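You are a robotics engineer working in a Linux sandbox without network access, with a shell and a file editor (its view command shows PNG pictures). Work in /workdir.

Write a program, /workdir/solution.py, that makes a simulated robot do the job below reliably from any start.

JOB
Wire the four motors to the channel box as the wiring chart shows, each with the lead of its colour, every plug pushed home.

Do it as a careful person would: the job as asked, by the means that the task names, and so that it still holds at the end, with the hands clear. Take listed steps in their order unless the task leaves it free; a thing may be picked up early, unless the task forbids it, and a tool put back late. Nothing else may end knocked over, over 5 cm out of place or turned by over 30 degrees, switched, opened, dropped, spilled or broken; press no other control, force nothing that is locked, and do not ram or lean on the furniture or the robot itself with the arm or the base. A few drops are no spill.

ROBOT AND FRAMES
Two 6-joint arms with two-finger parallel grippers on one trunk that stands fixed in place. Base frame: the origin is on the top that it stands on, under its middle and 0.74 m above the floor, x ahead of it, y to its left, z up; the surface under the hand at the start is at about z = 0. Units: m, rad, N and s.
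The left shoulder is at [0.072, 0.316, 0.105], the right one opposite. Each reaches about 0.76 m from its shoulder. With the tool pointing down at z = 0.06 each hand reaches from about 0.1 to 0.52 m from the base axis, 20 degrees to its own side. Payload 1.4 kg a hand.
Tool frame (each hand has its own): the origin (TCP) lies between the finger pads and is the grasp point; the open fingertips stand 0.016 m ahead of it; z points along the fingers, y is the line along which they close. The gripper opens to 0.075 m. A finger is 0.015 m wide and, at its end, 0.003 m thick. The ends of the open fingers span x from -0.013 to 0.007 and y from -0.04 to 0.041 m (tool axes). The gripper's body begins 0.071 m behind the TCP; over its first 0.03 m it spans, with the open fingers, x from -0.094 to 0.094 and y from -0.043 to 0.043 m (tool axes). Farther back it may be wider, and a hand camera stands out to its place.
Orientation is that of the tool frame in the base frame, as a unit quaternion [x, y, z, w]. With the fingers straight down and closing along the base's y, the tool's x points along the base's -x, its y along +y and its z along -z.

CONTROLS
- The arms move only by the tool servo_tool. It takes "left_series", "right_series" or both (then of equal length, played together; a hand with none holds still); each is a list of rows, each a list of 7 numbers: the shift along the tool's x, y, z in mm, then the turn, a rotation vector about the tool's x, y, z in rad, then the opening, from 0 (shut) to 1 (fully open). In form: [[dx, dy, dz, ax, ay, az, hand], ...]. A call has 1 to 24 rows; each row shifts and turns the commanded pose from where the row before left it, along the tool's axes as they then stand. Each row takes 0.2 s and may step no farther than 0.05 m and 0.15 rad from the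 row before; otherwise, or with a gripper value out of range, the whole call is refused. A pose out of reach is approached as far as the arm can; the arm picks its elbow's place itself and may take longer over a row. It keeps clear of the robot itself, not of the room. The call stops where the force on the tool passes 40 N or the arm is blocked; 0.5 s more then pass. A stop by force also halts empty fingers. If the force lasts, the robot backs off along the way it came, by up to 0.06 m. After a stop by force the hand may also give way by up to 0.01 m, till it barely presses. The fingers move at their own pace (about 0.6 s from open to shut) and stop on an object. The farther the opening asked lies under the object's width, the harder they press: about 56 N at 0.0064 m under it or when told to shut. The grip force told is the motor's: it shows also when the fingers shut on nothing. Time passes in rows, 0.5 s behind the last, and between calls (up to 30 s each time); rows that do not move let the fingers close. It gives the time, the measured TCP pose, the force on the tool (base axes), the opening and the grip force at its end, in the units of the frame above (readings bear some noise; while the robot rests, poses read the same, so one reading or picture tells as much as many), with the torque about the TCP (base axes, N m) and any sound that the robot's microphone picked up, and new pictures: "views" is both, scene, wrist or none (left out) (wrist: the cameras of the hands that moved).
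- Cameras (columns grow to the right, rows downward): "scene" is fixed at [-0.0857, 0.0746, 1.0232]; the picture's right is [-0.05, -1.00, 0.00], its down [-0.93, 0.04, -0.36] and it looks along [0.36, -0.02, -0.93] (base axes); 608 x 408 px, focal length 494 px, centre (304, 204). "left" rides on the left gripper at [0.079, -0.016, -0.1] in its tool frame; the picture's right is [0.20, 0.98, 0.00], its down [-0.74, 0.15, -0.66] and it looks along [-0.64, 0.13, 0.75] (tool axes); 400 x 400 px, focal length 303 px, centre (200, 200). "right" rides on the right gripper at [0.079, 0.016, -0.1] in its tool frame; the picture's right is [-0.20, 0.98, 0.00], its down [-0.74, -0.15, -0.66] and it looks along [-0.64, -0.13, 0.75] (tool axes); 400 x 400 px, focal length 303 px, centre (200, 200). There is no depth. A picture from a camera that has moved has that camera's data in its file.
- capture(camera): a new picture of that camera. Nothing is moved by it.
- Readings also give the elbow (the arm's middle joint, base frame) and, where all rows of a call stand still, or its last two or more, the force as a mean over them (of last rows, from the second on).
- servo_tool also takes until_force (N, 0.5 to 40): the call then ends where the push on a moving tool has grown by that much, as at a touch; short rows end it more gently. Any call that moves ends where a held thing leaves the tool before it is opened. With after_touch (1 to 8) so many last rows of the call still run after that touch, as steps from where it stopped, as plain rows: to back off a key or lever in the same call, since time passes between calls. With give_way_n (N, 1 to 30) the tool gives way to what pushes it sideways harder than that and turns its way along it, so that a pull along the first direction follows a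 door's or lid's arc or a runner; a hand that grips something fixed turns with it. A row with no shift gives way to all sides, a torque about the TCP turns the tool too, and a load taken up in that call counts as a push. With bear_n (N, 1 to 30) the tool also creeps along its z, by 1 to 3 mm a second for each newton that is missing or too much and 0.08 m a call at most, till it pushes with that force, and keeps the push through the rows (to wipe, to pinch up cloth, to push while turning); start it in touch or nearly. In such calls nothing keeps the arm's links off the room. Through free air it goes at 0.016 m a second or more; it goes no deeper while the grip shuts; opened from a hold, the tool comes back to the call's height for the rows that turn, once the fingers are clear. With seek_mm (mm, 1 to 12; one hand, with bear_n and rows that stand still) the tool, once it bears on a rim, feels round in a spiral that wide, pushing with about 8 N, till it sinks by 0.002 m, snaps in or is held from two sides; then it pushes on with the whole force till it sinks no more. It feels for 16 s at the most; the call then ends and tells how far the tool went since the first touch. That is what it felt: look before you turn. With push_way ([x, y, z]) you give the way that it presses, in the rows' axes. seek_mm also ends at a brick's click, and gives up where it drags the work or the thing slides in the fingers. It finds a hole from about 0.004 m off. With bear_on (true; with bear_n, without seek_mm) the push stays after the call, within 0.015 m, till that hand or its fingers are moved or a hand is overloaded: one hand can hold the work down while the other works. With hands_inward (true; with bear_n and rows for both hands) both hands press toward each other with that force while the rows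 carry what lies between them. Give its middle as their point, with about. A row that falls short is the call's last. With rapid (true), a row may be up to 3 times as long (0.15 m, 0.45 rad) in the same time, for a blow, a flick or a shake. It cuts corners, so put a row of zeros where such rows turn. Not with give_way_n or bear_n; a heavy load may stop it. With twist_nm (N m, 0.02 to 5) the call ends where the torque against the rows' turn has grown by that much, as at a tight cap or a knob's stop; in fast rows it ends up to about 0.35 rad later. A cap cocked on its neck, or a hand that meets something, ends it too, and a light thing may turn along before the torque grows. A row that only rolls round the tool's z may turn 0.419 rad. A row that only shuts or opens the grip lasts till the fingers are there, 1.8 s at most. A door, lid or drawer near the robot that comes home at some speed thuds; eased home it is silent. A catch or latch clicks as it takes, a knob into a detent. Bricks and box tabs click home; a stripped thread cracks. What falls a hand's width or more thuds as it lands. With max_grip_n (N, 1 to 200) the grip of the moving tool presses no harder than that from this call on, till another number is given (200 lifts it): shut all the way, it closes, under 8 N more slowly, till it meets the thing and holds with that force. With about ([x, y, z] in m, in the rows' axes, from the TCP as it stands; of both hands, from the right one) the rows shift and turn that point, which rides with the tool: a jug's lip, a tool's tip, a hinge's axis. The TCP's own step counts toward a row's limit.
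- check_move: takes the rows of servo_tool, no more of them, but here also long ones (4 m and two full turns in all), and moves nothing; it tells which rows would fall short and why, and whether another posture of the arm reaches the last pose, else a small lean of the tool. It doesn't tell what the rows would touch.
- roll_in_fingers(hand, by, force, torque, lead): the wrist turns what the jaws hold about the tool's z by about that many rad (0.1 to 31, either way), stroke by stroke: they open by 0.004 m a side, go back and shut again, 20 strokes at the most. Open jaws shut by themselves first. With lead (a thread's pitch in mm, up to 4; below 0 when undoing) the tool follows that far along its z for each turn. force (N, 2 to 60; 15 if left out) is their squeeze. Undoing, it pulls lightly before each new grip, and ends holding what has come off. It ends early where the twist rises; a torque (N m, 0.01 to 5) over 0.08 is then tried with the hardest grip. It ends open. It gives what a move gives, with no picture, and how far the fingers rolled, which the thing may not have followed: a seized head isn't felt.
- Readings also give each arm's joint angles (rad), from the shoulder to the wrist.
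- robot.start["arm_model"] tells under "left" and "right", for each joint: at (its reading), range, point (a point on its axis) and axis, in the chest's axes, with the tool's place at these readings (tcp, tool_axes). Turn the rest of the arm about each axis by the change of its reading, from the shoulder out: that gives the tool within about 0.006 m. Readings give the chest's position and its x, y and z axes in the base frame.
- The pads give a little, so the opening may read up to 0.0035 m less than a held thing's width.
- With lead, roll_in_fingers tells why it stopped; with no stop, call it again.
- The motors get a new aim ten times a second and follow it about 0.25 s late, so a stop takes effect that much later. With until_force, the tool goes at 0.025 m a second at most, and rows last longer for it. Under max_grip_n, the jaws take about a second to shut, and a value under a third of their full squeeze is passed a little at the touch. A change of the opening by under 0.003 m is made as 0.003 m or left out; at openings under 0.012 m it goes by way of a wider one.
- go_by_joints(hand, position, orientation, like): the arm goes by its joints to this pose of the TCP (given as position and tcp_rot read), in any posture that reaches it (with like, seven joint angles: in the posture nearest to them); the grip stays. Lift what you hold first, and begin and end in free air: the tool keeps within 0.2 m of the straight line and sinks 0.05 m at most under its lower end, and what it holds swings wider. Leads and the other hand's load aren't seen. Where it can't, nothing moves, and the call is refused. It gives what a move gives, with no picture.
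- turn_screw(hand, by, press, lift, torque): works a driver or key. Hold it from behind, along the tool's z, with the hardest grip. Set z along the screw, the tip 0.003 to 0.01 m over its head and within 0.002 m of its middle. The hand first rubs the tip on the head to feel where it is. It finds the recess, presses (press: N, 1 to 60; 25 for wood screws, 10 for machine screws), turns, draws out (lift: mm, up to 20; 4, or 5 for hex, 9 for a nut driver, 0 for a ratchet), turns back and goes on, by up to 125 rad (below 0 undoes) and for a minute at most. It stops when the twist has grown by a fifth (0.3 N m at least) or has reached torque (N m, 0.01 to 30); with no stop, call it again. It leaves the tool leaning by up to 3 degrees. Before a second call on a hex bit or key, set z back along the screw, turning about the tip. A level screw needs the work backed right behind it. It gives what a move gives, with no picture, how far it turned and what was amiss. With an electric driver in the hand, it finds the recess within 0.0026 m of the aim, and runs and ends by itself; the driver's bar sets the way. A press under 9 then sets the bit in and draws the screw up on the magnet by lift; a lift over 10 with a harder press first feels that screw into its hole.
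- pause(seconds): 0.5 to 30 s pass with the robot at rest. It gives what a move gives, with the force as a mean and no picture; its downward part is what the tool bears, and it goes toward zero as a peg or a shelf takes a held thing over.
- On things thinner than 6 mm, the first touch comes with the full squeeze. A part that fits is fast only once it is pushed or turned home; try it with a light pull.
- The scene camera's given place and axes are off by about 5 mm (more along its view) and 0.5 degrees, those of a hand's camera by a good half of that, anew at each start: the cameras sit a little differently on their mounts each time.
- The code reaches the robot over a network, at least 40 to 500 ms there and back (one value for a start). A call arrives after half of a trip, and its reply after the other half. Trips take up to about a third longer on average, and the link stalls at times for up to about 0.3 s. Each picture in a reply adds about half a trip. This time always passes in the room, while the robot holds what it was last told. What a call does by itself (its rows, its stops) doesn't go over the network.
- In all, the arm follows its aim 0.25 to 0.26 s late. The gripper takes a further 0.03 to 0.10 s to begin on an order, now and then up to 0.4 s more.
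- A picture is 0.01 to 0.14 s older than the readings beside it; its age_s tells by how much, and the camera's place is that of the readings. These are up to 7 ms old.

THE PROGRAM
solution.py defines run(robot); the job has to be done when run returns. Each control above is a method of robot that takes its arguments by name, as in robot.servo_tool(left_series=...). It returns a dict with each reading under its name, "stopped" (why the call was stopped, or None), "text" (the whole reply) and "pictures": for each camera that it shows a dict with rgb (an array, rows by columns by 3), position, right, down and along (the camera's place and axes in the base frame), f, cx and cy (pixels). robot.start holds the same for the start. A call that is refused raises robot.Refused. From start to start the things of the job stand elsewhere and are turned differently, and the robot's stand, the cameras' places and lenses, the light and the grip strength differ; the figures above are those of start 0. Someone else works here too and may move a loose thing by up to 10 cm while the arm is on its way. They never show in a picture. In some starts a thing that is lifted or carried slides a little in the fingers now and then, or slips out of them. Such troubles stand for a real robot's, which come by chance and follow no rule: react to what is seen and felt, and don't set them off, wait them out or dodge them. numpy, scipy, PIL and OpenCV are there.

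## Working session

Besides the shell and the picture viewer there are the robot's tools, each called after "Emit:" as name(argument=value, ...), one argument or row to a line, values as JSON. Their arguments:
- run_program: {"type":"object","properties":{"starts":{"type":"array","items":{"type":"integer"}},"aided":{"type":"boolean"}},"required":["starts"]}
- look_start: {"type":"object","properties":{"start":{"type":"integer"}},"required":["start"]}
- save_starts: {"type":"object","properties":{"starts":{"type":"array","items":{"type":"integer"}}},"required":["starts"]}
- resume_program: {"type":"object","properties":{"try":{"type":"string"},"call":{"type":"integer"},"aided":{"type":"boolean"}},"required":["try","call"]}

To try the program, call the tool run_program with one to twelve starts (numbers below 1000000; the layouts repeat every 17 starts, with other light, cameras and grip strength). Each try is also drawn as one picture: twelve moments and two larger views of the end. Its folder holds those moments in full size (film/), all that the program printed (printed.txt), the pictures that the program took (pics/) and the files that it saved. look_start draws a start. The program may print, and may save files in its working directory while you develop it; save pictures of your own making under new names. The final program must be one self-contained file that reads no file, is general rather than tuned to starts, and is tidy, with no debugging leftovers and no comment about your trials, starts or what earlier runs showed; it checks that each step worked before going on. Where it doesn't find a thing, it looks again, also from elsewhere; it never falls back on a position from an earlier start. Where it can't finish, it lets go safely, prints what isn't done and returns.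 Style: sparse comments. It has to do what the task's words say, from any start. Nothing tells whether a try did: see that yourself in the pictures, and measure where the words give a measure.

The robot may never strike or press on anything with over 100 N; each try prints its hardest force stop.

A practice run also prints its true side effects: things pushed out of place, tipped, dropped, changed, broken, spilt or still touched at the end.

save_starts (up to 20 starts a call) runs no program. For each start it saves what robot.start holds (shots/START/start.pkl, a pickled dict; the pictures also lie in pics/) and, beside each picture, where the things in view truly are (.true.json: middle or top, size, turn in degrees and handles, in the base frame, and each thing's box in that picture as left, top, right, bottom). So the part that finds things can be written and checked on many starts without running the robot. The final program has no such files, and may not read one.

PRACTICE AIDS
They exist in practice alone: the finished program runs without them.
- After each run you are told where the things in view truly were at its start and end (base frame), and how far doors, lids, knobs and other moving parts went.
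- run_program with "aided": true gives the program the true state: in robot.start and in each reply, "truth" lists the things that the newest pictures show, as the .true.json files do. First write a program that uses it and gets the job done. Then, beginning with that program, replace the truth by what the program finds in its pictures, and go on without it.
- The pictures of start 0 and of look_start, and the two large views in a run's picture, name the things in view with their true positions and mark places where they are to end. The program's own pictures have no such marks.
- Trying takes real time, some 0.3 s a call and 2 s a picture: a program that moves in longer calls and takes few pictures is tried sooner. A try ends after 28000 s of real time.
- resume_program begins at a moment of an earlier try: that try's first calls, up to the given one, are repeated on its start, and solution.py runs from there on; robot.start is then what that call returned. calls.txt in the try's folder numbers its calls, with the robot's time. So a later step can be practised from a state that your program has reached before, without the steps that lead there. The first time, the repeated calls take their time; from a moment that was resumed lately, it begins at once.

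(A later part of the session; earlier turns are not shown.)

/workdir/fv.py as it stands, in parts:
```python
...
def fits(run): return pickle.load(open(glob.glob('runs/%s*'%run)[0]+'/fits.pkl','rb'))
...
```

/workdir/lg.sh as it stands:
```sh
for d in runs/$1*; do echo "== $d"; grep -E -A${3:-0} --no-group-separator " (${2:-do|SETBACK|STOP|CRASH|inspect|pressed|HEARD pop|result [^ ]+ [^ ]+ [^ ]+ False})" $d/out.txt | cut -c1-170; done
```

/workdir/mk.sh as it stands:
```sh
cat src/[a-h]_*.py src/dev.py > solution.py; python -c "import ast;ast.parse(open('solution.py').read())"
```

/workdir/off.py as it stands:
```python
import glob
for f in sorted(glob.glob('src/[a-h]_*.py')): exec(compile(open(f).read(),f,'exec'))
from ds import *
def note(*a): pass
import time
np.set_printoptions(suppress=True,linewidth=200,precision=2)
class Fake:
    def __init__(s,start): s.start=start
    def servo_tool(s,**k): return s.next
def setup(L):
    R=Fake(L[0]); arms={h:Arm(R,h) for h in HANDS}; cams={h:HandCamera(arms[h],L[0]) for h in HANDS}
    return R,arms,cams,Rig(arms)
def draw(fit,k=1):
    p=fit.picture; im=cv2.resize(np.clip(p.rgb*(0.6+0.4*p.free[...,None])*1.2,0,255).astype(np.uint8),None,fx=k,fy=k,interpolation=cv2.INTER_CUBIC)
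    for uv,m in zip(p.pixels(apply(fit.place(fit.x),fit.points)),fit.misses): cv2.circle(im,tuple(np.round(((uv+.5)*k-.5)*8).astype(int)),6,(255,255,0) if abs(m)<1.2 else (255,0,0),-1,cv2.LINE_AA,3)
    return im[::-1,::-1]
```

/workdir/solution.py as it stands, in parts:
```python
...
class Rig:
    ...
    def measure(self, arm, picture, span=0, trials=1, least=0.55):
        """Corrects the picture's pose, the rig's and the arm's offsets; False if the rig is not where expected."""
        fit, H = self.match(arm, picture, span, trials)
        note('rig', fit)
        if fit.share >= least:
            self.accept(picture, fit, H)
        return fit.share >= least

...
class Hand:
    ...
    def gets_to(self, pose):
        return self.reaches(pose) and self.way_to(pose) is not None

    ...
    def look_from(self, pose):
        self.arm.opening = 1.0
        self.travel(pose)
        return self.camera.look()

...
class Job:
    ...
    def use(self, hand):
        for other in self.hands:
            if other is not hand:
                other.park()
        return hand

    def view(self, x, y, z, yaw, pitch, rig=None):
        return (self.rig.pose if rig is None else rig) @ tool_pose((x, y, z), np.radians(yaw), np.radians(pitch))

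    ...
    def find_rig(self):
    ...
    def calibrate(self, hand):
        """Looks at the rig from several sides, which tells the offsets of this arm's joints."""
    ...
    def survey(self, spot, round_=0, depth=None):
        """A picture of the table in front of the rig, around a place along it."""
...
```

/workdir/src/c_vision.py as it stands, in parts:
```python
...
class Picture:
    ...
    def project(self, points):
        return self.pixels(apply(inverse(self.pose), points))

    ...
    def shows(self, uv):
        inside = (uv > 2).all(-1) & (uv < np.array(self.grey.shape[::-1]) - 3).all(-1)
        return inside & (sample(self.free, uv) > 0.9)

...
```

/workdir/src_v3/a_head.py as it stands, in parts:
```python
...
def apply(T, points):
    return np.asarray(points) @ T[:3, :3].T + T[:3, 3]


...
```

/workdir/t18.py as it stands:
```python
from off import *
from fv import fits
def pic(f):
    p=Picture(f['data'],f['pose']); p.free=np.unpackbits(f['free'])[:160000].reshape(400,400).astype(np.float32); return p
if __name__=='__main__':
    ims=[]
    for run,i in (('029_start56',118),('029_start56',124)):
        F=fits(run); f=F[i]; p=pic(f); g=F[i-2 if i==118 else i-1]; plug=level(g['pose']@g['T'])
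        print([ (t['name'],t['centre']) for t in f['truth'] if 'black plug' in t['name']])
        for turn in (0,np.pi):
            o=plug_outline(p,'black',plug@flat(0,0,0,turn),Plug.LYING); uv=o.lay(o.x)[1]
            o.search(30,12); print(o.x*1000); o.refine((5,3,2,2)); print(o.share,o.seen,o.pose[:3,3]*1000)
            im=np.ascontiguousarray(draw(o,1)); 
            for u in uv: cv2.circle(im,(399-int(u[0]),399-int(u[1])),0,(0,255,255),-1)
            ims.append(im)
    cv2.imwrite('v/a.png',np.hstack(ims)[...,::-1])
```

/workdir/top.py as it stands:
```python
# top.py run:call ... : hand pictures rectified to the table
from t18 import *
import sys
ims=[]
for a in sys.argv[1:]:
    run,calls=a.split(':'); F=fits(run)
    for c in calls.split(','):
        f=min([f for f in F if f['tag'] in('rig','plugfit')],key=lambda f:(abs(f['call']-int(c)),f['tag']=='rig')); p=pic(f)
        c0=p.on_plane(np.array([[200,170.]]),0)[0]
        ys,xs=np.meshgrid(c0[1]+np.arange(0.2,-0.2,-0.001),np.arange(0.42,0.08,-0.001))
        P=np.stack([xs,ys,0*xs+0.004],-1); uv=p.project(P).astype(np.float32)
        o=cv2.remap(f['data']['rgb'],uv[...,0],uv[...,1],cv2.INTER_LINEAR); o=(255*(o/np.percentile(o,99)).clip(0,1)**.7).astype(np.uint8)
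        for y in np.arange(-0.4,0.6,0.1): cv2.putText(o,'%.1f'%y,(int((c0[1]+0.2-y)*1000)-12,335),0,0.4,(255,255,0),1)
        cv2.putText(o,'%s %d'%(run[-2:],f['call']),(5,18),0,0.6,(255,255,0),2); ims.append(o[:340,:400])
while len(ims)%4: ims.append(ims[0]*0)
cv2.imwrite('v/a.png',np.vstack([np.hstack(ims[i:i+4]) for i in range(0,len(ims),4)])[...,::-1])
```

```bash
cd /workdir; awk '$1>=244 && $1<=272' runs/030_start56/out.txt | cut -c1-150 | grep -v option | head -40; grep -E "^LAG (25[0-8]) " runs/030_start56/replies.txt; grep -E "^LAG (16[6-9]|17[0-3]) " runs/030_start45/replies.txt;  python top.py 030_start56:240,242,244,257 030_start45:159,161,165,201
```

```text
244 549 rig #138 share 0.85 seen 126 bloom -0.21 x [0.6 0.2 0.2] [ 0.2 -0.2  0.1]
244 549 plugfit #139 share 0.83 seen 30 bloom 0.20 x [ 0.5  1.5 -0.4] [3.7 4.3 0.8] red [236.7 79.2 5.4]
244 549 plugfit #140 share 0.96 seen 27 bloom 0.15 x [-0.5  0.8 -0.5] [  5.   -0.1 -11.1] red [272.6 75.7 5.3]
244 549 plugfit #141 share 0.60 seen 30 bloom 0.54 x [ 4.  -1.3  0.3] [-2.7  8.3  7.9] red [250.6 28.0 6.0]
244 549 do red WINCH right [272.6 75.7] 71.09
246 555 plugfit #142 share 1.00 seen 87 bloom 0.14 x [1.7 1.  0.8] [-2.4 -0.8 -1.2] red [272.3 77.6 6.6]
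248 558 aim #143 share 0.92 seen 85 bloom 0.31 x [-0.9  0.3 -0.7] [-2.2 -0.8 -0.2] red False [271.6 76.8 7.0]
250 562 touch 21.35 2.203
251 564 touch 20.06 1.296
252 565 touch 18.75 1.304
253 567 touch 18.65 0.1004
254 568 aim #144 share 0.81 seen 77 bloom 0.37 x [ 0.4  0.4 -0.3] [-3.8 -1.2 -0.1] red False [271.4 77.3 7.0]
254 568 miss 1.487 [3.3 -0.2 1.6] 0.1831 -0
255 570 gap 10.9
257 576 rig #145 share 0.00 seen 92 bloom 0.06 x [-3.5 -0.1  0.6] [ 0.2 -0.1  0.1]
257 576 SETBACK the rig is not where it was
260 582 touch 21.91 2.035
261 584 touch 20.98 0.9322
262 585 touch 20.73 0.2524
271 608 rig #146 share 0.84 seen 128 bloom -0.19 x [1.  1.2 0.1] [ 0.  -0.1 -0.2]
271 608 plugfit #147 share 0.95 seen 44 bloom -0.44 x [ 1.2 -0.5  1.5] [ 1.5 -5.4 -5.3] red [275.7 -15.1 7.3]
271 608 plugfit #148 share 0.88 seen 32 bloom 0.36 x [9.6 4.2 1.1] [ 1.9  3.6 -0.5] red [184.3 3.0 6.9]
271 608 do red WINCH right [275.7 -15.1] 18
LAG 250 right q [1.01, 0.33, 1.9, 0.39, 1.48, -0.16] lag [-0.0, 25.0, 15.0, -12.0, -18.0, 11.0]
LAG 251 right q [1.02, 0.33, 1.91, 0.38, 1.48, -0.16] lag [-1.0, 28.0, 17.0, -14.0, -18.0, 10.0]
LAG 252 right q [1.02, 0.34, 1.91, 0.38, 1.48, -0.16] lag [-1.0, 30.0, 22.0, -19.0, -18.0, 10.0]
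LAG 253 right q [1.01, 0.34, 1.91, 0.38, 1.48, -0.16] lag [-0.0, 34.0, 28.0, -30.0, -18.0, 11.0]
LAG 254 right q [1.01, 0.34, 1.91, 0.38, 1.48, -0.16] lag [1.0, 34.0, 28.0, -30.0, -15.0, 11.0]
LAG 255 right q [1.01, 0.34, 1.92, 0.37, 1.48, -0.16] lag [-0.0, 35.0, 23.0, -19.0, -9.0, 7.0]
LAG 256 right q [0.88, 0.06, 2.05, 0.63, 1.89, 0.77] lag [-29.0, -8.0, 20.0, 59.0, 69.0, 3.0]
LAG 257 right q [0.88, 0.06, 2.05, 0.63, 1.89, 0.77] lag [-29.0, -8.0, 19.0, 59.0, 67.0, 3.0]
LAG 258 right q [1.0, 0.08, 2.13, 0.6, 1.97, 0.86] lag [3.0, 14.0, 18.0, 6.0, 27.0, 6.0]
LAG 166 left q [1.04, 0.48, 1.65, 1.04, 2.11, 1.63] lag [1.0, 23.0, 21.0, -29.0, -10.0, 7.0]
LAG 167 left q [1.04, 0.48, 1.66, 1.03, 2.11, 1.63] lag [-0.0, 27.0, 21.0, -32.0, -10.0, 7.0]
LAG 168 left q [1.04, 0.48, 1.66, 1.03, 2.11, 1.63] lag [-1.0, 30.0, 28.0, -42.0, -10.0, 7.0]
LAG 169 left q [1.04, 0.48, 1.66, 1.03, 2.11, 1.63] lag [-1.0, 30.0, 28.0, -42.0, -10.0, 7.0]
LAG 170 left q [1.04, 0.48, 1.66, 1.04, 2.11, 1.62] lag [-1.0, 29.0, 27.0, -52.0, -13.0, 18.0]
LAG 171 left q [0.55, -0.04, 2.17, 0.56, 1.81, 0.46] lag [-5.0, -8.0, 10.0, 5.0, 18.0, 10.0]
LAG 172 left q [0.55, -0.03, 2.17, 0.56, 1.81, 0.45] lag [-5.0, -11.0, 14.0, 5.0, 15.0, 12.0]
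LAG 173 left q [0.53, -0.02, 2.16, 0.55, 1.82, 0.43] lag [-12.0, 22.0, -25.0, -11.0, 28.0, 11.0]
```

View /workdir/v/a.png

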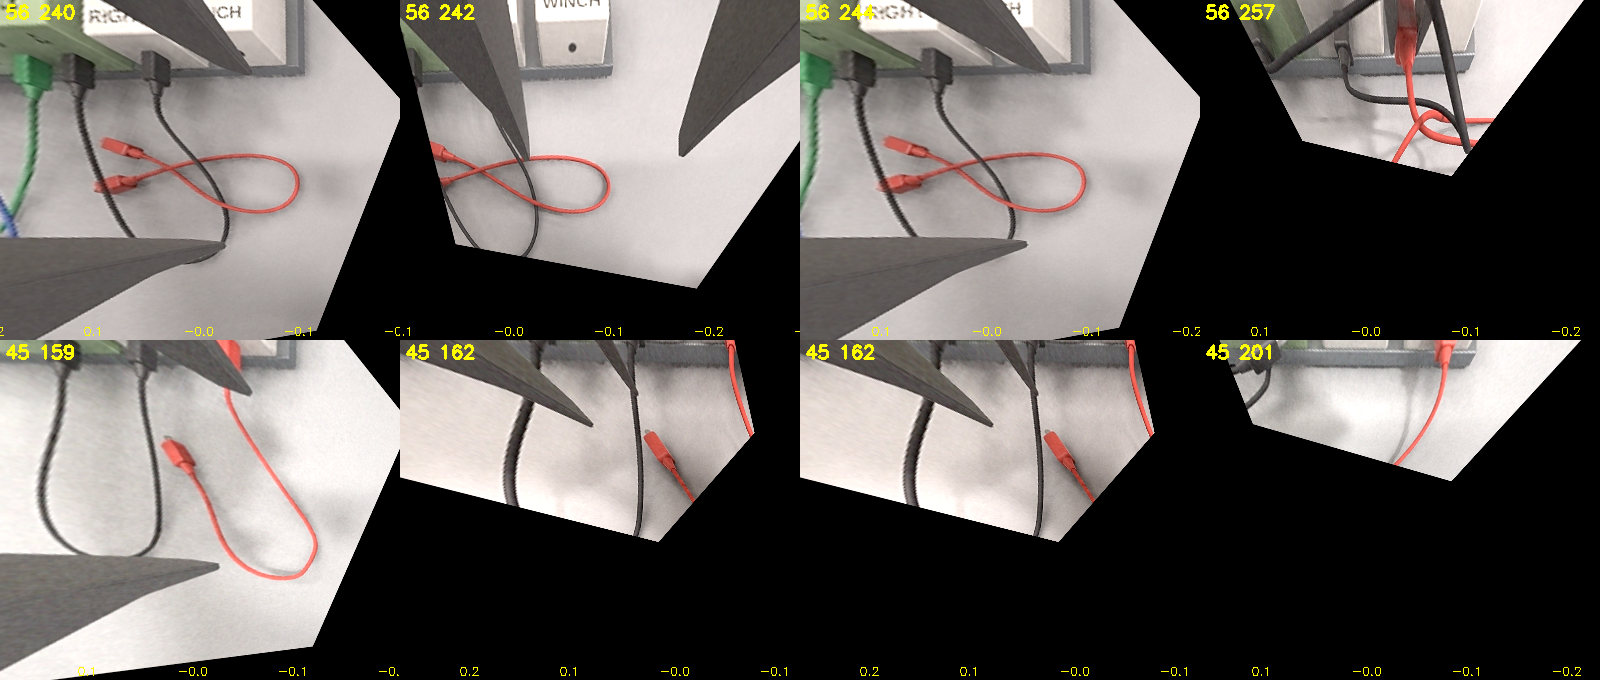

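```bash
cd /workdir; sh lg.sh 030_start44 "do|bend" | head -8;  sh lg.sh 030_start49 "do|bend" | head -8; sh lg.sh 030_start38 "do|bend|tug" | head -16; python top.py 030_start56:25,55,204,240 030_start44:25,55,86,88 030_start49:25,55,86,88
```

```text
== runs/030_start44
24 54 do black RIGHT right [259.4 41.2] 98.03
59 120 do black 4 right [203.0 42.1] 98.84
94 186 SETBACK the bend of the red lead does not lie free
96 192 SETBACK the bend of the red lead does not lie free
98 197 do red WINCH right [304.2 156.9] 76.17
128 250 do red 2 left [283.5 192.2] 59.31
== runs/030_start49
24 60 do black RIGHT right [168.3 5.6] 89.82
55 119 do black 4 right [126.2 8.2] 89.54
85 174 bend [-176.4 -21.5 -2.8] [1.0 1.0 1.0] 2
85 174 SETBACK the bend of the red lead is out of reach
87 182 bend [-183.5 -22.0 -2.8] [1.0 1.0 1.0] 30
87 182 SETBACK the bend of the red lead does not lie free
89 187 do red WINCH right [238.1 28.6] 93
== runs/030_start38
24 50 do black RIGHT right [287.9 191.7] 103.2
78 143 do black 4 right [256.0 168.7] 95.35 0 to [307.6 140.2] 1.687
97 179 do black 4 left [311.2 144.1] 14.93
132 243 bend [-153.5 39.2 -2.9] [1.0 1.0 1.0] 0
132 243 do tug right 0 [224.1 -51.4 17.3] [277.6 -7.8 224.3] [277.6 -7.8 224.3] [283.4 -207.7 14.3]
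139 256 tug 0
143 263 bend [-155.4 42.0 -2.9] [1.0 1.0 1.0] 4
143 263 do tug right 0 [221.6 -53.7 17.3] [278.6 -7.1 224.3] [278.6 -7.1 224.3] [284.7 -207.0 14.3]
148 272 tug 0.8
149 274 tug 0.8
151 280 tug 0.8
152 282 tug 0.8
158 298 do red WINCH right [315.5 -19.6] 87.49
210 387 do red 2 right [272.3 48.2] 72.87 0 to [278.7 108.4] 1.965
227 417 do red 2 left [282.3 120.2] 55.29
```

View /workdir/v/a.png

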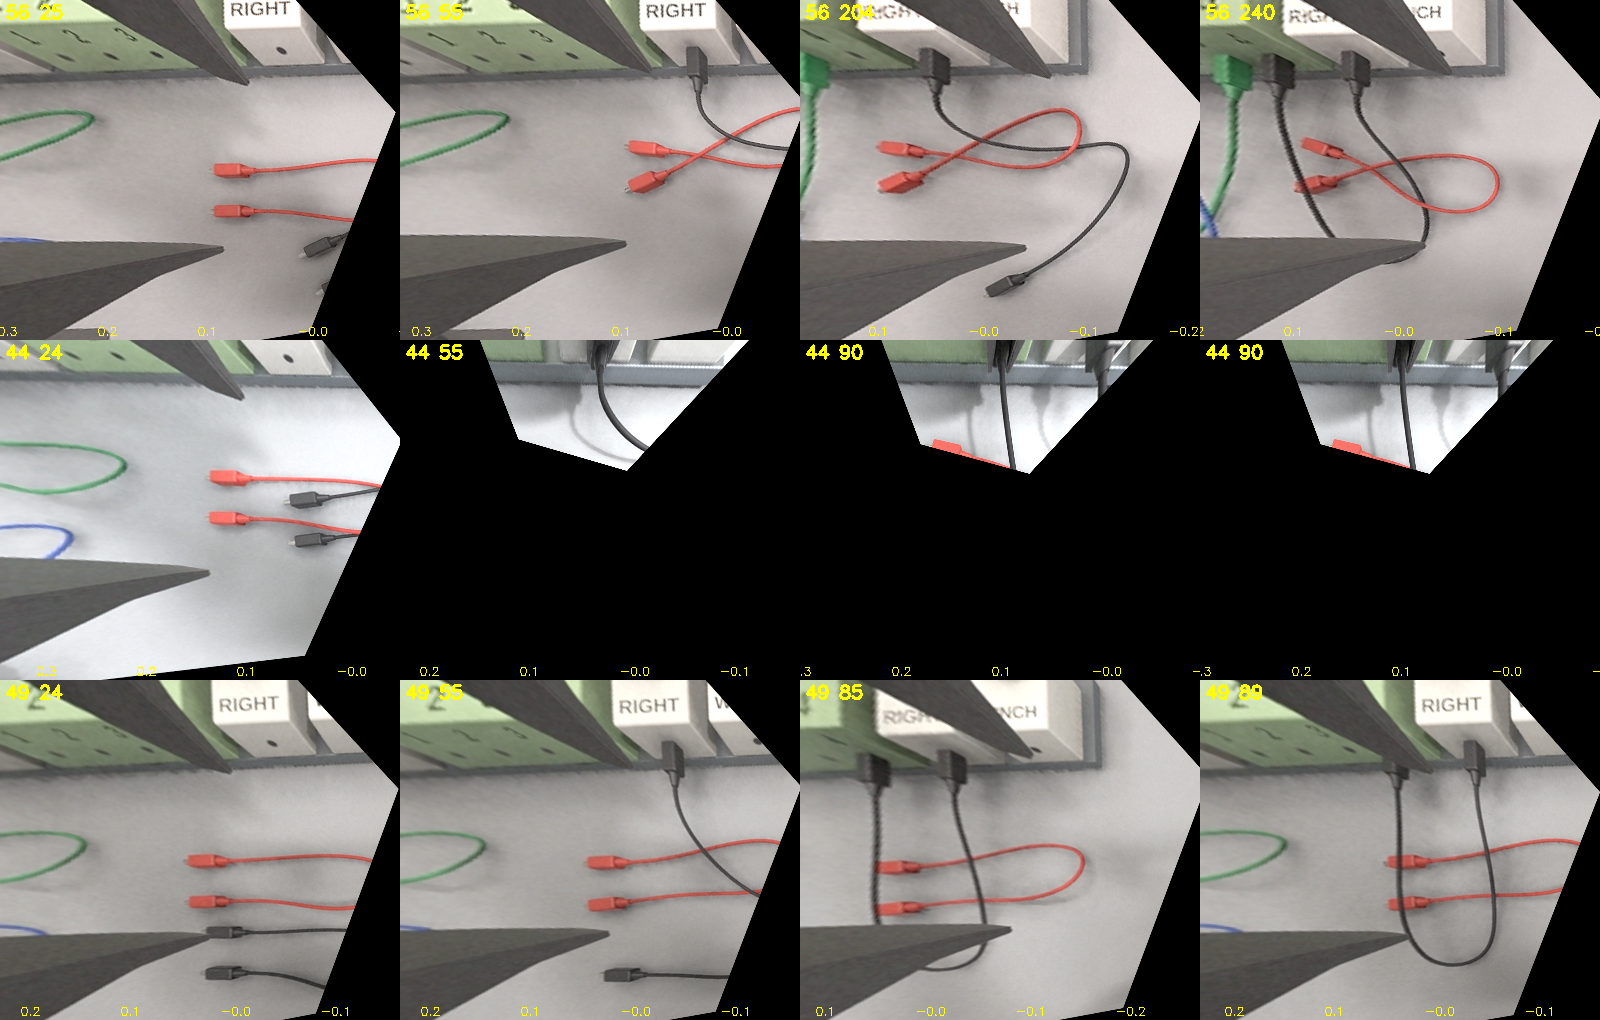

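```bash
cd /workdir; sh mk.sh; cat >> solution.py <<'F'
def _r(self):
    self.find_rig(); h=self.hands[1]; self.calibrate(h)
    for y in (-0.1,-0.2):
        for yaw in (-80,-60,-30,0):
            x,yy=np.array([-0.15,y])-0.11*np.array([np.cos(np.radians(yaw)),np.sin(np.radians(yaw))])
            pose=self.view(x,yy,0.12,yaw,25)
            if h.gets_to(pose):
                p=self.use(h).look_from(pose); self.rig.measure(h.arm,p,12,10,0.7); break
    for y in (-0.12,-0.22):
        self.survey(y)
Job.run=_r
F
```

```text
(no output)
```

Emit:
run_program(
  starts=[17,19,22,27,31,21,25,29],
  aided=true,
)

```text
start 17: the program ran to its end; ended at 43 s after 20 calls; force stops 0; side effects: none; picture: runs/031_start17/film.png
truly, at the start (base frame, m): blue lead middle [0.21, 0.286, 0.01]; blue plug middle [0.198, 0.395, 0.006], turned 18.0 degrees; blue plug middle [0.238, 0.394, 0.006], turned 6.0 degrees; red lead middle [0.278, -0.017, 0.006]; red plug middle [0.26, 0.091, 0.006], turned 23.0 degrees; red plug middle [0.3, 0.091, 0.006], turned 6.0 degrees; green lead middle [0.315, 0.312, 0.01]; green plug middle [0.275, 0.413, 0.006], turned 34.0 degrees; green plug middle [0.314, 0.423, 0.006], turned 21.0 degrees; black lead middle [0.267, -0.091, 0.009]; black plug middle [0.239, 0.016, 0.006], turned 26.0 degrees; black plug middle [0.279, 0.018, 0.006], turned 12.0 degrees; teal club t-shirt middle [0.319, -0.431, 0.032], its own corners (two of the hem, then the upper outer ends) [[0.315, -0.352, 0.001], [0.323, -0.424, 0.001], [0.221, -0.48, 0.001], [0.396, -0.376, 0.001]], the middle of its top edge [0.297, -0.515, 0.005], 20% lying open; motor test rig middle [0.441, 0.091, 0.045], turned -91.0 degrees; wiring chart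 middle [0.601, 0.108, 0.133], turned -90.0 degrees
truly, at the end (base frame, m): blue lead middle [0.21, 0.286, 0.01]; blue plug middle [0.198, 0.395, 0.006], turned 18.0 degrees; blue plug middle [0.238, 0.394, 0.006], turned 6.0 degrees; red lead middle [0.278, -0.017, 0.006]; red plug middle [0.26, 0.091, 0.006], turned 23.0 degrees; red plug middle [0.3, 0.091, 0.006], turned 6.0 degrees; green lead middle [0.315, 0.312, 0.01]; green plug middle [0.275, 0.413, 0.006], turned 34.0 degrees; green plug middle [0.314, 0.423, 0.006], turned 21.0 degrees; black lead middle [0.267, -0.091, 0.009]; black plug middle [0.239, 0.016, 0.006], turned 26.0 degrees; black plug middle [0.279, 0.018, 0.006], turned 12.0 degrees; teal club t-shirt middle [0.319, -0.431, 0.032], its own corners (two of the hem, then the upper outer ends) [[0.315, -0.352, 0.001], [0.323, -0.424, 0.001], [0.221, -0.48, 0.001], [0.396, -0.376, 0.001]], the middle of its top edge [0.297, -0.515, 0.005], 20% lying open; motor test rig middle [0.441, 0.091, 0.045], turned -91.0 degrees

start 19: the program ran to its end; ended at 41 s after 18 calls; force stops 0; side effects: none; picture: runs/031_start19/film.png
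truly, at the start (base frame, m): blue lead middle [0.205, 0.268, 0.01]; blue plug middle [0.196, 0.378, 0.006], turned 17.0 degrees; blue plug middle [0.236, 0.375, 0.006], turned 4.0 degrees; red lead middle [0.275, -0.039, 0.01]; red plug middle [0.259, 0.07, 0.006], turned 20.0 degrees; red plug middle [0.299, 0.07, 0.006], turned 8.0 degrees; green lead middle [0.313, 0.263, 0.01]; green plug middle [0.287, 0.369, 0.006], turned 25.0 degrees; green plug middle [0.327, 0.373, 0.006], turned 13.0 degrees; black lead middle [0.226, -0.112, 0.01]; black plug middle [0.194, -0.007, 0.006], turned 29.0 degrees; black plug middle [0.233, -0.001, 0.006], turned 16.0 degrees; teal club t-shirt middle [0.319, -0.431, 0.032], its own corners (two of the hem, then the upper outer ends) [[0.315, -0.352, 0.001], [0.323, -0.424, 0.001], [0.221, -0.48, 0.001], [0.396, -0.376, 0.001]], the middle of its top edge [0.297, -0.515, 0.005], 20% lying open; motor test rig middle [0.437, 0.104, 0.045], turned -91.0 degrees; wiring chart middle [0.606, 0.058, 0.133], turned -89.0 degrees
truly, at the end (base frame, m): blue lead middle [0.205, 0.268, 0.01]; blue plug middle [0.196, 0.378, 0.006], turned 17.0 degrees; blue plug middle [0.236, 0.375, 0.006], turned 4.0 degrees; red lead middle [0.275, -0.039, 0.01]; red plug middle [0.259, 0.07, 0.006], turned 20.0 degrees; red plug middle [0.299, 0.07, 0.006], turned 8.0 degrees; green lead middle [0.313, 0.263, 0.01]; green plug middle [0.287, 0.369, 0.006], turned 25.0 degrees; green plug middle [0.327, 0.373, 0.006], turned 13.0 degrees; black lead middle [0.226, -0.112, 0.01]; black plug middle [0.194, -0.007, 0.006], turned 29.0 degrees; black plug middle [0.233, -0.001, 0.006], turned 16.0 degrees; teal club t-shirt middle [0.319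, -0.431, 0.032], its own corners (two of the hem, then the upper outer ends) [[0.315, -0.352, 0.001], [0.323, -0.424, 0.001], [0.221, -0.48, 0.001], [0.396, -0.376, 0.001]], the middle of its top edge [0.297, -0.515, 0.005], 20% lying open; motor test rig middle [0.437, 0.104, 0.045], turned -91.0 degrees; wiring chart middle [0.606, 0.058, 0.133], turned -89.0 degrees

start 22: the program ran to its end; ended at 45 s after 18 calls; force stops 0; side effects: none; picture: runs/031_start22/film.png
truly, at the start (base frame, m): blue lead middle [0.159, 0.289, 0.01]; blue plug middle [0.148, 0.398, 0.006], turned 18.0 degrees; red lead middle [0.228, -0.039, 0.005]; red plug middle [0.209, 0.07, 0.006], turned 20.0 degrees; red plug middle [0.249, 0.07, 0.006], turned 9.0 degrees; green lead middle [0.283, 0.279, 0.01]; black lead middle [0.199, -0.123, 0.009]; black plug middle [0.136, -0.033, 0.006], turned 46.0 degrees; black plug middle [0.173, -0.016, 0.006], turned 50.0 degrees; motor test rig middle [0.388, 0.134, 0.045], turned -89.0 degrees; wiring chart middle [0.55, 0.142, 0.133], turned -90.0 degrees; teal club t-shirt middle [0.269, -0.431, 0.032], its own corners (two of the hem, then the upper outer ends) [[0.265, -0.352, 0.001], [0.273, -0.424, 0.001], [0.171, -0.48, 0.001], [0.346, -0.376, 0.001]], the middle of its top edge [0.247, -0.515, 0.005], 20% lying open
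truly, at the end (base frame, m): blue lead middle [0.159, 0.289, 0.01]; blue plug middle [0.188, 0.396, 0.006], turned 5.0 degrees; red lead middle [0.228, -0.039, 0.005]; red plug middle [0.209, 0.07, 0.006], turned 20.0 degrees; red plug middle [0.249, 0.07, 0.006], turned 9.0 degrees; green lead middle [0.283, 0.279, 0.01]; green plug middle [0.246, 0.382, 0.006], turned 32.0 degrees; green plug middle [0.285, 0.39, 0.006], turned 19.0 degrees; black lead middle [0.199, -0.123, 0.009]; black plug middle [0.136, -0.033, 0.006], turned 46.0 degrees; black plug middle [0.173, -0.016, 0.006], turned 50.0 degrees; teal club t-shirt middle [0.269, -0.431, 0.032], its own corners (two of the hem, then the upper outer ends) [[0.265, -0.352, 0.001], [0.273, -0.424, 0.001], [0.171, -0.48, 0.001], [0.346, -0.376, 0.001]], the middle of its top edge [0.247, -0.515, 0.005], 20% lying open; motor test rig middle [0.388, 0.134, 0.045], turned -89.0 degrees; wiring chart middle [0.55, 0.142, 0.133], turned -90.0 degrees

start 27: the program ran to its end; ended at 35 s after 18 calls; force stops 0; side effects: none; picture: runs/031_start27/film.png
truly, at the start (base frame, m): blue lead middle [0.225, 0.346, 0.01]; blue plug middle [0.197, 0.452, 0.006], turned 27.0 degrees; blue plug middle [0.236, 0.457, 0.006], turned 15.0 degrees; red lead middle [0.273, 0.012, 0.01]; red plug middle [0.259, 0.12, 0.006], turned 19.0 degrees; red plug middle [0.299, 0.12, 0.006], turned 9.0 degrees; green lead middle [0.308, 0.296, 0.01]; green plug middle [0.296, 0.405, 0.006], turned 18.0 degrees; green plug middle [0.336, 0.403, 0.006], turned 5.0 degrees; black lead middle [0.269, -0.068, 0.01]; black plug middle [0.238, 0.038, 0.006], turned 29.0 degrees; black plug middle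 [0.278, 0.043, 0.006], turned 0.0 degrees; motor test rig middle [0.439, 0.174, 0.045], turned -91.0 degrees; teal club t-shirt middle [0.319, -0.381, 0.032], its own corners (two of the hem, then the upper outer ends) [[0.315, -0.302, 0.001], [0.323, -0.374, 0.001], [0.221, -0.43, 0.001], [0.396, -0.326, 0.001]], the middle of its top edge [0.297, -0.465, 0.005], 20% lying open; wiring chart middle [0.608, 0.184, 0.133], turned -87.0 degrees
truly, at the end (base frame, m): blue lead middle [0.225, 0.346, 0.01]; blue plug middle [0.197, 0.452, 0.006], turned 27.0 degrees; blue plug middle [0.236, 0.457, 0.006], turned 15.0 degrees; red lead middle [0.273, 0.012, 0.01]; red plug middle [0.259, 0.12, 0.006], turned 19.0 degrees; red plug middle [0.299, 0.12, 0.006], turned 9.0 degrees; green lead middle [0.308, 0.296, 0.01]; green plug middle [0.296, 0.405, 0.006], turned 18.0 degrees; green plug middle [0.336, 0.403, 0.006], turned 5.0 degrees; black lead middle [0.269, -0.068, 0.01]; black plug middle [0.238, 0.038, 0.006], turned 29.0 degrees; black plug middle [0.278, 0.043, 0.006], turned 0.0 degrees; motor test rig middle [0.439, 0.174, 0.045], turned -91.0 degrees; wiring chart middle [0.608, 0.184, 0.133], turned -87.0 degrees

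start 31: the program ran to its end; ended at 42 s after 20 calls; force stops 0; side effects: none; picture: runs/031_start31/film.png
truly, at the start (base frame, m): red lead middle [0.278, -0.039, 0.005]; red plug middle [0.259, 0.07, 0.006], turned 19.0 degrees; red plug middle [0.299, 0.07, 0.006], turned 7.0 degrees; green lead middle [0.289, 0.24, 0.01]; green plug middle [0.314, 0.348, 0.006], turned 7.0 degrees; black lead middle [0.256, -0.123, 0.01]; black plug middle [0.186, -0.038, 0.006], turned 51.0 degrees; black plug middle [0.221, -0.018, 0.006], turned 53.0 degrees; teal club t-shirt middle [0.319, -0.431, 0.032], its own corners (two of the hem, then the upper outer ends) [[0.315, -0.352, 0.001], [0.323, -0.424, 0.001], [0.221, -0.48, 0.001], [0.396, -0.376, 0.001]], the middle of its top edge [0.297, -0.515, 0.005], 20% lying open; motor test rig middle [0.442, 0.053, 0.045], turned -91.0 degrees; wiring chart middle [0.6, 0.1, 0.133], turned -90.0 degrees
truly, at the end (base frame, m): blue lead middle [0.212, 0.291, 0.01]; blue plug middle [0.196, 0.399, 0.006], turned 20.0 degrees; blue plug middle [0.236, 0.399, 0.006], turned 8.0 degrees; red lead middle [0.278, -0.039, 0.005]; red plug middle [0.259, 0.07, 0.006], turned 19.0 degrees; red plug middle [0.299, 0.07, 0.006], turned 7.0 degrees; green lead middle [0.289, 0.24, 0.01]; green plug middle [0.274, 0.348, 0.006], turned 20.0 degrees; green plug middle [0.314, 0.348, 0.006], turned 7.0 degrees; black lead middle [0.256, -0.123, 0.01]; black plug middle [0.186, -0.038, 0.006], turned 51.0 degrees; black plug middle [0.221, -0.018, 0.006], turned 53.0 degrees; teal club t-shirt middle [0.319, -0.431, 0.032], its own corners (two of the hem, then the upper outer ends) [[0.315, -0.352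, 0.001], [0.323, -0.424, 0.001], [0.221, -0.48, 0.001], [0.396, -0.376, 0.001]], the middle of its top edge [0.297, -0.515, 0.005], 20% lying open; motor test rig middle [0.442, 0.053, 0.045], turned -91.0 degrees

start 21: the program ran to its end; ended at 38 s after 18 calls; force stops 0; side effects: none; picture: runs/031_start21/film.png
truly, at the start (base frame, m): blue lead middle [0.217, 0.401, 0.01]; blue plug middle [0.202, 0.51, 0.006], turned 20.0 degrees; blue plug middle [0.241, 0.51, 0.006], turned 8.0 degrees; red lead middle [0.32, 0.003, 0.006]; red plug middle [0.248, 0.086, 0.008], turned 34.0 degrees; red plug middle [0.279, 0.105, 0.006], turned -21.0 degrees; green lead middle [0.294, 0.376, 0.01]; green plug middle [0.283, 0.485, 0.006], turned 17.0 degrees; green plug middle [0.323, 0.483, 0.006], turned 5.0 degrees; black lead middle [0.285, 0.076, 0.005]; black plug middle [0.245, 0.179, 0.006], turned -76.0 degrees; black plug middle [0.284, 0.187, 0.006], turned -9.0 degrees; teal club t-shirt middle [0.319, -0.331, 0.032], its own corners (two of the hem, then the upper outer ends) [[0.315, -0.252, 0.001], [0.323, -0.324, 0.001], [0.221, -0.38, 0.001], [0.396, -0.276, 0.001]], the middle of its top edge [0.297, -0.415, 0.005], 20% lying open; motor test rig middle [0.445, 0.2, 0.045], turned -90.0 degrees; wiring chart middle [0.6, 0.2, 0.133], turned -90.0 degrees
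truly, at the end (base frame, m): blue lead middle [0.217, 0.401, 0.01]; blue plug middle [0.202, 0.51, 0.006], turned 20.0 degrees; blue plug middle [0.241, 0.51, 0.006], turned 8.0 degrees; red lead middle [0.32, 0.003, 0.006]; red plug middle [0.248, 0.086, 0.008], turned 34.0 degrees; red plug middle [0.279, 0.105, 0.006], turned -21.0 degrees; green lead middle [0.294, 0.376, 0.01]; green plug middle [0.283, 0.485, 0.006], turned 17.0 degrees; green plug middle [0.323, 0.483, 0.006], turned 5.0 degrees; black lead middle [0.285, 0.076, 0.005]; black plug middle [0.245, 0.179, 0.006], turned -76.0 degrees; black plug middle [0.284, 0.187, 0.006], turned -9.0 degrees; teal club t-shirt middle [0.319, -0.331, 0.032], its own corners (two of the hem, then the upper outer ends) [[0.315, -0.252, 0.001], [0.323, -0.324, 0.001], [0.221, -0.38, 0.001], [0.396, -0.276, 0.001]], the middle of its top edge [0.297, -0.415, 0.005], 20% lying open; motor test rig middle [0.445, 0.2, 0.045], turned -90.0 degrees; wiring chart middle [0.6, 0.2, 0.133], turned -90.0 degrees

start 25: the program ran to its end; ended at 56 s after 22 calls; force stops 0; side effects: none; picture: runs/031_start25/film.png
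truly, at the start (base frame, m): blue lead middle [0.217, 0.401, 0.01]; blue plug middle [0.202, 0.51, 0.006], turned 20.0 degrees; blue plug middle [0.241, 0.51, 0.006], turned 8.0 degrees; red lead middle [0.274, -0.007, 0.01]; red plug middle [0.254, 0.101, 0.006], turned 23.0 degrees; red plug middle [0.294, 0.102, 0.006], turned 10.0 degrees; green lead middle [0.331, 0.401, 0.01]; green plug middle [0.287, 0.501, 0.006], turned 36.0 degrees; green plug middle [0.325, 0.511, 0.006], turned 23.0 degrees; black lead middle [0.249, 0.081, 0.009]; black plug middle [0.198, 0.179, 0.006], turned 39.0 degrees; black plug middle [0.236, 0.191, 0.006], turned 26.0 degrees; teal club t-shirt middle [0.319, -0.331, 0.032], its own corners (two of the hem, then the upper outer ends) [[0.315, -0.252, 0.001], [0.323, -0.324, 0.001], [0.221, -0.38, 0.001], [0.396, -0.276, 0.001]], the middle of its top edge [0.297, -0.415, 0.005], 20% lying open
truly, at the end (base frame, m): blue lead middle [0.217, 0.401, 0.01]; blue plug middle [0.202, 0.51, 0.006], turned 20.0 degrees; blue plug middle [0.241, 0.51, 0.006], turned 8.0 degrees; red lead middle [0.274, -0.007, 0.01]; red plug middle [0.254, 0.101, 0.006], turned 23.0 degrees; red plug middle [0.294, 0.102, 0.006], turned 10.0 degrees; green lead middle [0.331, 0.401, 0.01]; green plug middle [0.287, 0.501, 0.006], turned 36.0 degrees; green plug middle [0.325, 0.511, 0.006], turned 23.0 degrees; black lead middle [0.249, 0.081, 0.009]; black plug middle [0.198, 0.179, 0.006], turned 39.0 degrees; black plug middle [0.236, 0.191, 0.006], turned 26.0 degrees; teal club t-shirt middle [0.319, -0.331, 0.032], its own corners (two of the hem, then the upper outer ends) [[0.315, -0.252, 0.001], [0.323, -0.324, 0.001], [0.221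, -0.38, 0.001], [0.396, -0.276, 0.001]], the middle of its top edge [0.297, -0.415, 0.005], 20% lying open; motor test rig middle [0.434, 0.226, 0.045], turned -90.0 degrees; wiring chart middle [0.604, 0.173, 0.133], turned -89.0 degrees

start 29: the program ran to its end; ended at 48 s after 20 calls; force stops 0; side effects: none; picture: runs/031_start29/film.png
truly, at the start (base frame, m): blue lead middle [0.215, 0.259, 0.01]; blue plug middle [0.2, 0.367, 0.006], turned 20.0 degrees; blue plug middle [0.24, 0.367, 0.006], turned 8.0 degrees; red lead middle [0.303, -0.124, 0.01]; red plug middle [0.254, -0.027, 0.006], turned 39.0 degrees; red plug middle [0.292, -0.014, 0.006], turned 27.0 degrees; green lead middle [0.292, 0.307, 0.01]; green plug middle [0.276, 0.415, 0.006], turned 20.0 degrees; green plug middle [0.316, 0.415, 0.006], turned 8.0 degrees; black lead middle [0.24, -0.028, 0.01]; black plug middle [0.243, 0.081, 0.006], turned 10.0 degrees; black plug middle [0.282, 0.074, 0.006], turned -3.0 degrees; teal club t-shirt middle [0.319, -0.431, 0.032], its own corners (two of the hem, then the upper outer ends) [[0.315, -0.352, 0.001], [0.323, -0.424, 0.001], [0.221, -0.48, 0.001], [0.396, -0.376, 0.001]], the middle of its top edge [0.297, -0.515, 0.005], 20% lying open; motor test rig middle [0.445, 0.1, 0.045], turned -90.0 degrees; wiring chart middle [0.605, 0.101, 0.133], turned -91.0 degrees
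truly, at the end (base frame, m): blue lead middle [0.215, 0.259, 0.01]; blue plug middle [0.2, 0.367, 0.006], turned 20.0 degrees; blue plug middle [0.24, 0.367, 0.006], turned 8.0 degrees; red lead middle [0.303, -0.124, 0.01]; red plug middle [0.254, -0.027, 0.006], turned 39.0 degrees; red plug middle [0.292, -0.014, 0.006], turned 27.0 degrees; green lead middle [0.292, 0.307, 0.01]; green plug middle [0.276, 0.415, 0.006], turned 20.0 degrees; green plug middle [0.316, 0.415, 0.006], turned 8.0 degrees; black lead middle [0.24, -0.028, 0.01]; black plug middle [0.243, 0.081, 0.006], turned 10.0 degrees; black plug middle [0.282, 0.074, 0.006], turned -3.0 degrees; teal club t-shirt middle [0.319, -0.431, 0.032], its own corners (two of the hem, then the upper outer ends) [[0.315, -0.352, 0.001], [0.323, -0.424, 0.001], [0.221, -0.48, 0.001], [0.396, -0.376, 0.001]], the middle of its top edge [0.297, -0.515, 0.005], 20% lying open; motor test rig middle [0.445, 0.1, 0.045], turned -90.0 degrees
```

```bash
cd /workdir; cat > top2.py <<'F'
# top2.py runs... : last rig pictures merged, rectified in the rig frame (approx)
from t18 import *
import sys
ims=[]
for run in sys.argv[1:]:
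    F=[f for f in fits(run) if f['tag']=='rig'][-4:]
    ps=[pic(f) for f in F]; R=F[-1]['pose']@F[-1]['T']
    ys,xs=np.meshgrid(np.arange(0.06,-0.38,-0.00055),np.arange(-0.04,-0.26,-0.00055))
    best=np.zeros(xs.shape); out=np.zeros(xs.shape+(3,))
    for f,p in zip(F,ps):
        Rf=f['pose']@f['T']; P=apply(Rf,np.stack([xs,ys,0*xs+0.003],-1)); uv=p.project(P).astype(np.float32)
        o=cv2.remap(f['data']['rgb'],uv[...,0],uv[...,1],cv2.INTER_CUBIC).astype(float); ok=p.shows(uv)&(uv[...,1]<330)
        w=ok/np.linalg.norm(P-p.pose[:3,3],axis=-1); m=w>best; out[m]=(o/np.median(o[ok],0)*190)[m]; best[m]=w[m]
    o=(255*(out/255).clip(0,1)**.75).astype(np.uint8); cv2.putText(o,'%s L%d'%(run,int(run.split('start')[1])%17),(5,18),0,0.6,(0,0,255),2); ims.append(o[:400,:800])
while len(ims)%2: ims.append(ims[0]*0)
cv2.imwrite('v/a.png',np.vstack([np.hstack(ims[i:i+2]) for i in range(0,len(ims),2)])[...,::-1])
F
python top2.py 031_start17 031_start19 031_start22 031_start27 031_start31 031_start21 031_start25 031_start29
```

```text
(no output)
```

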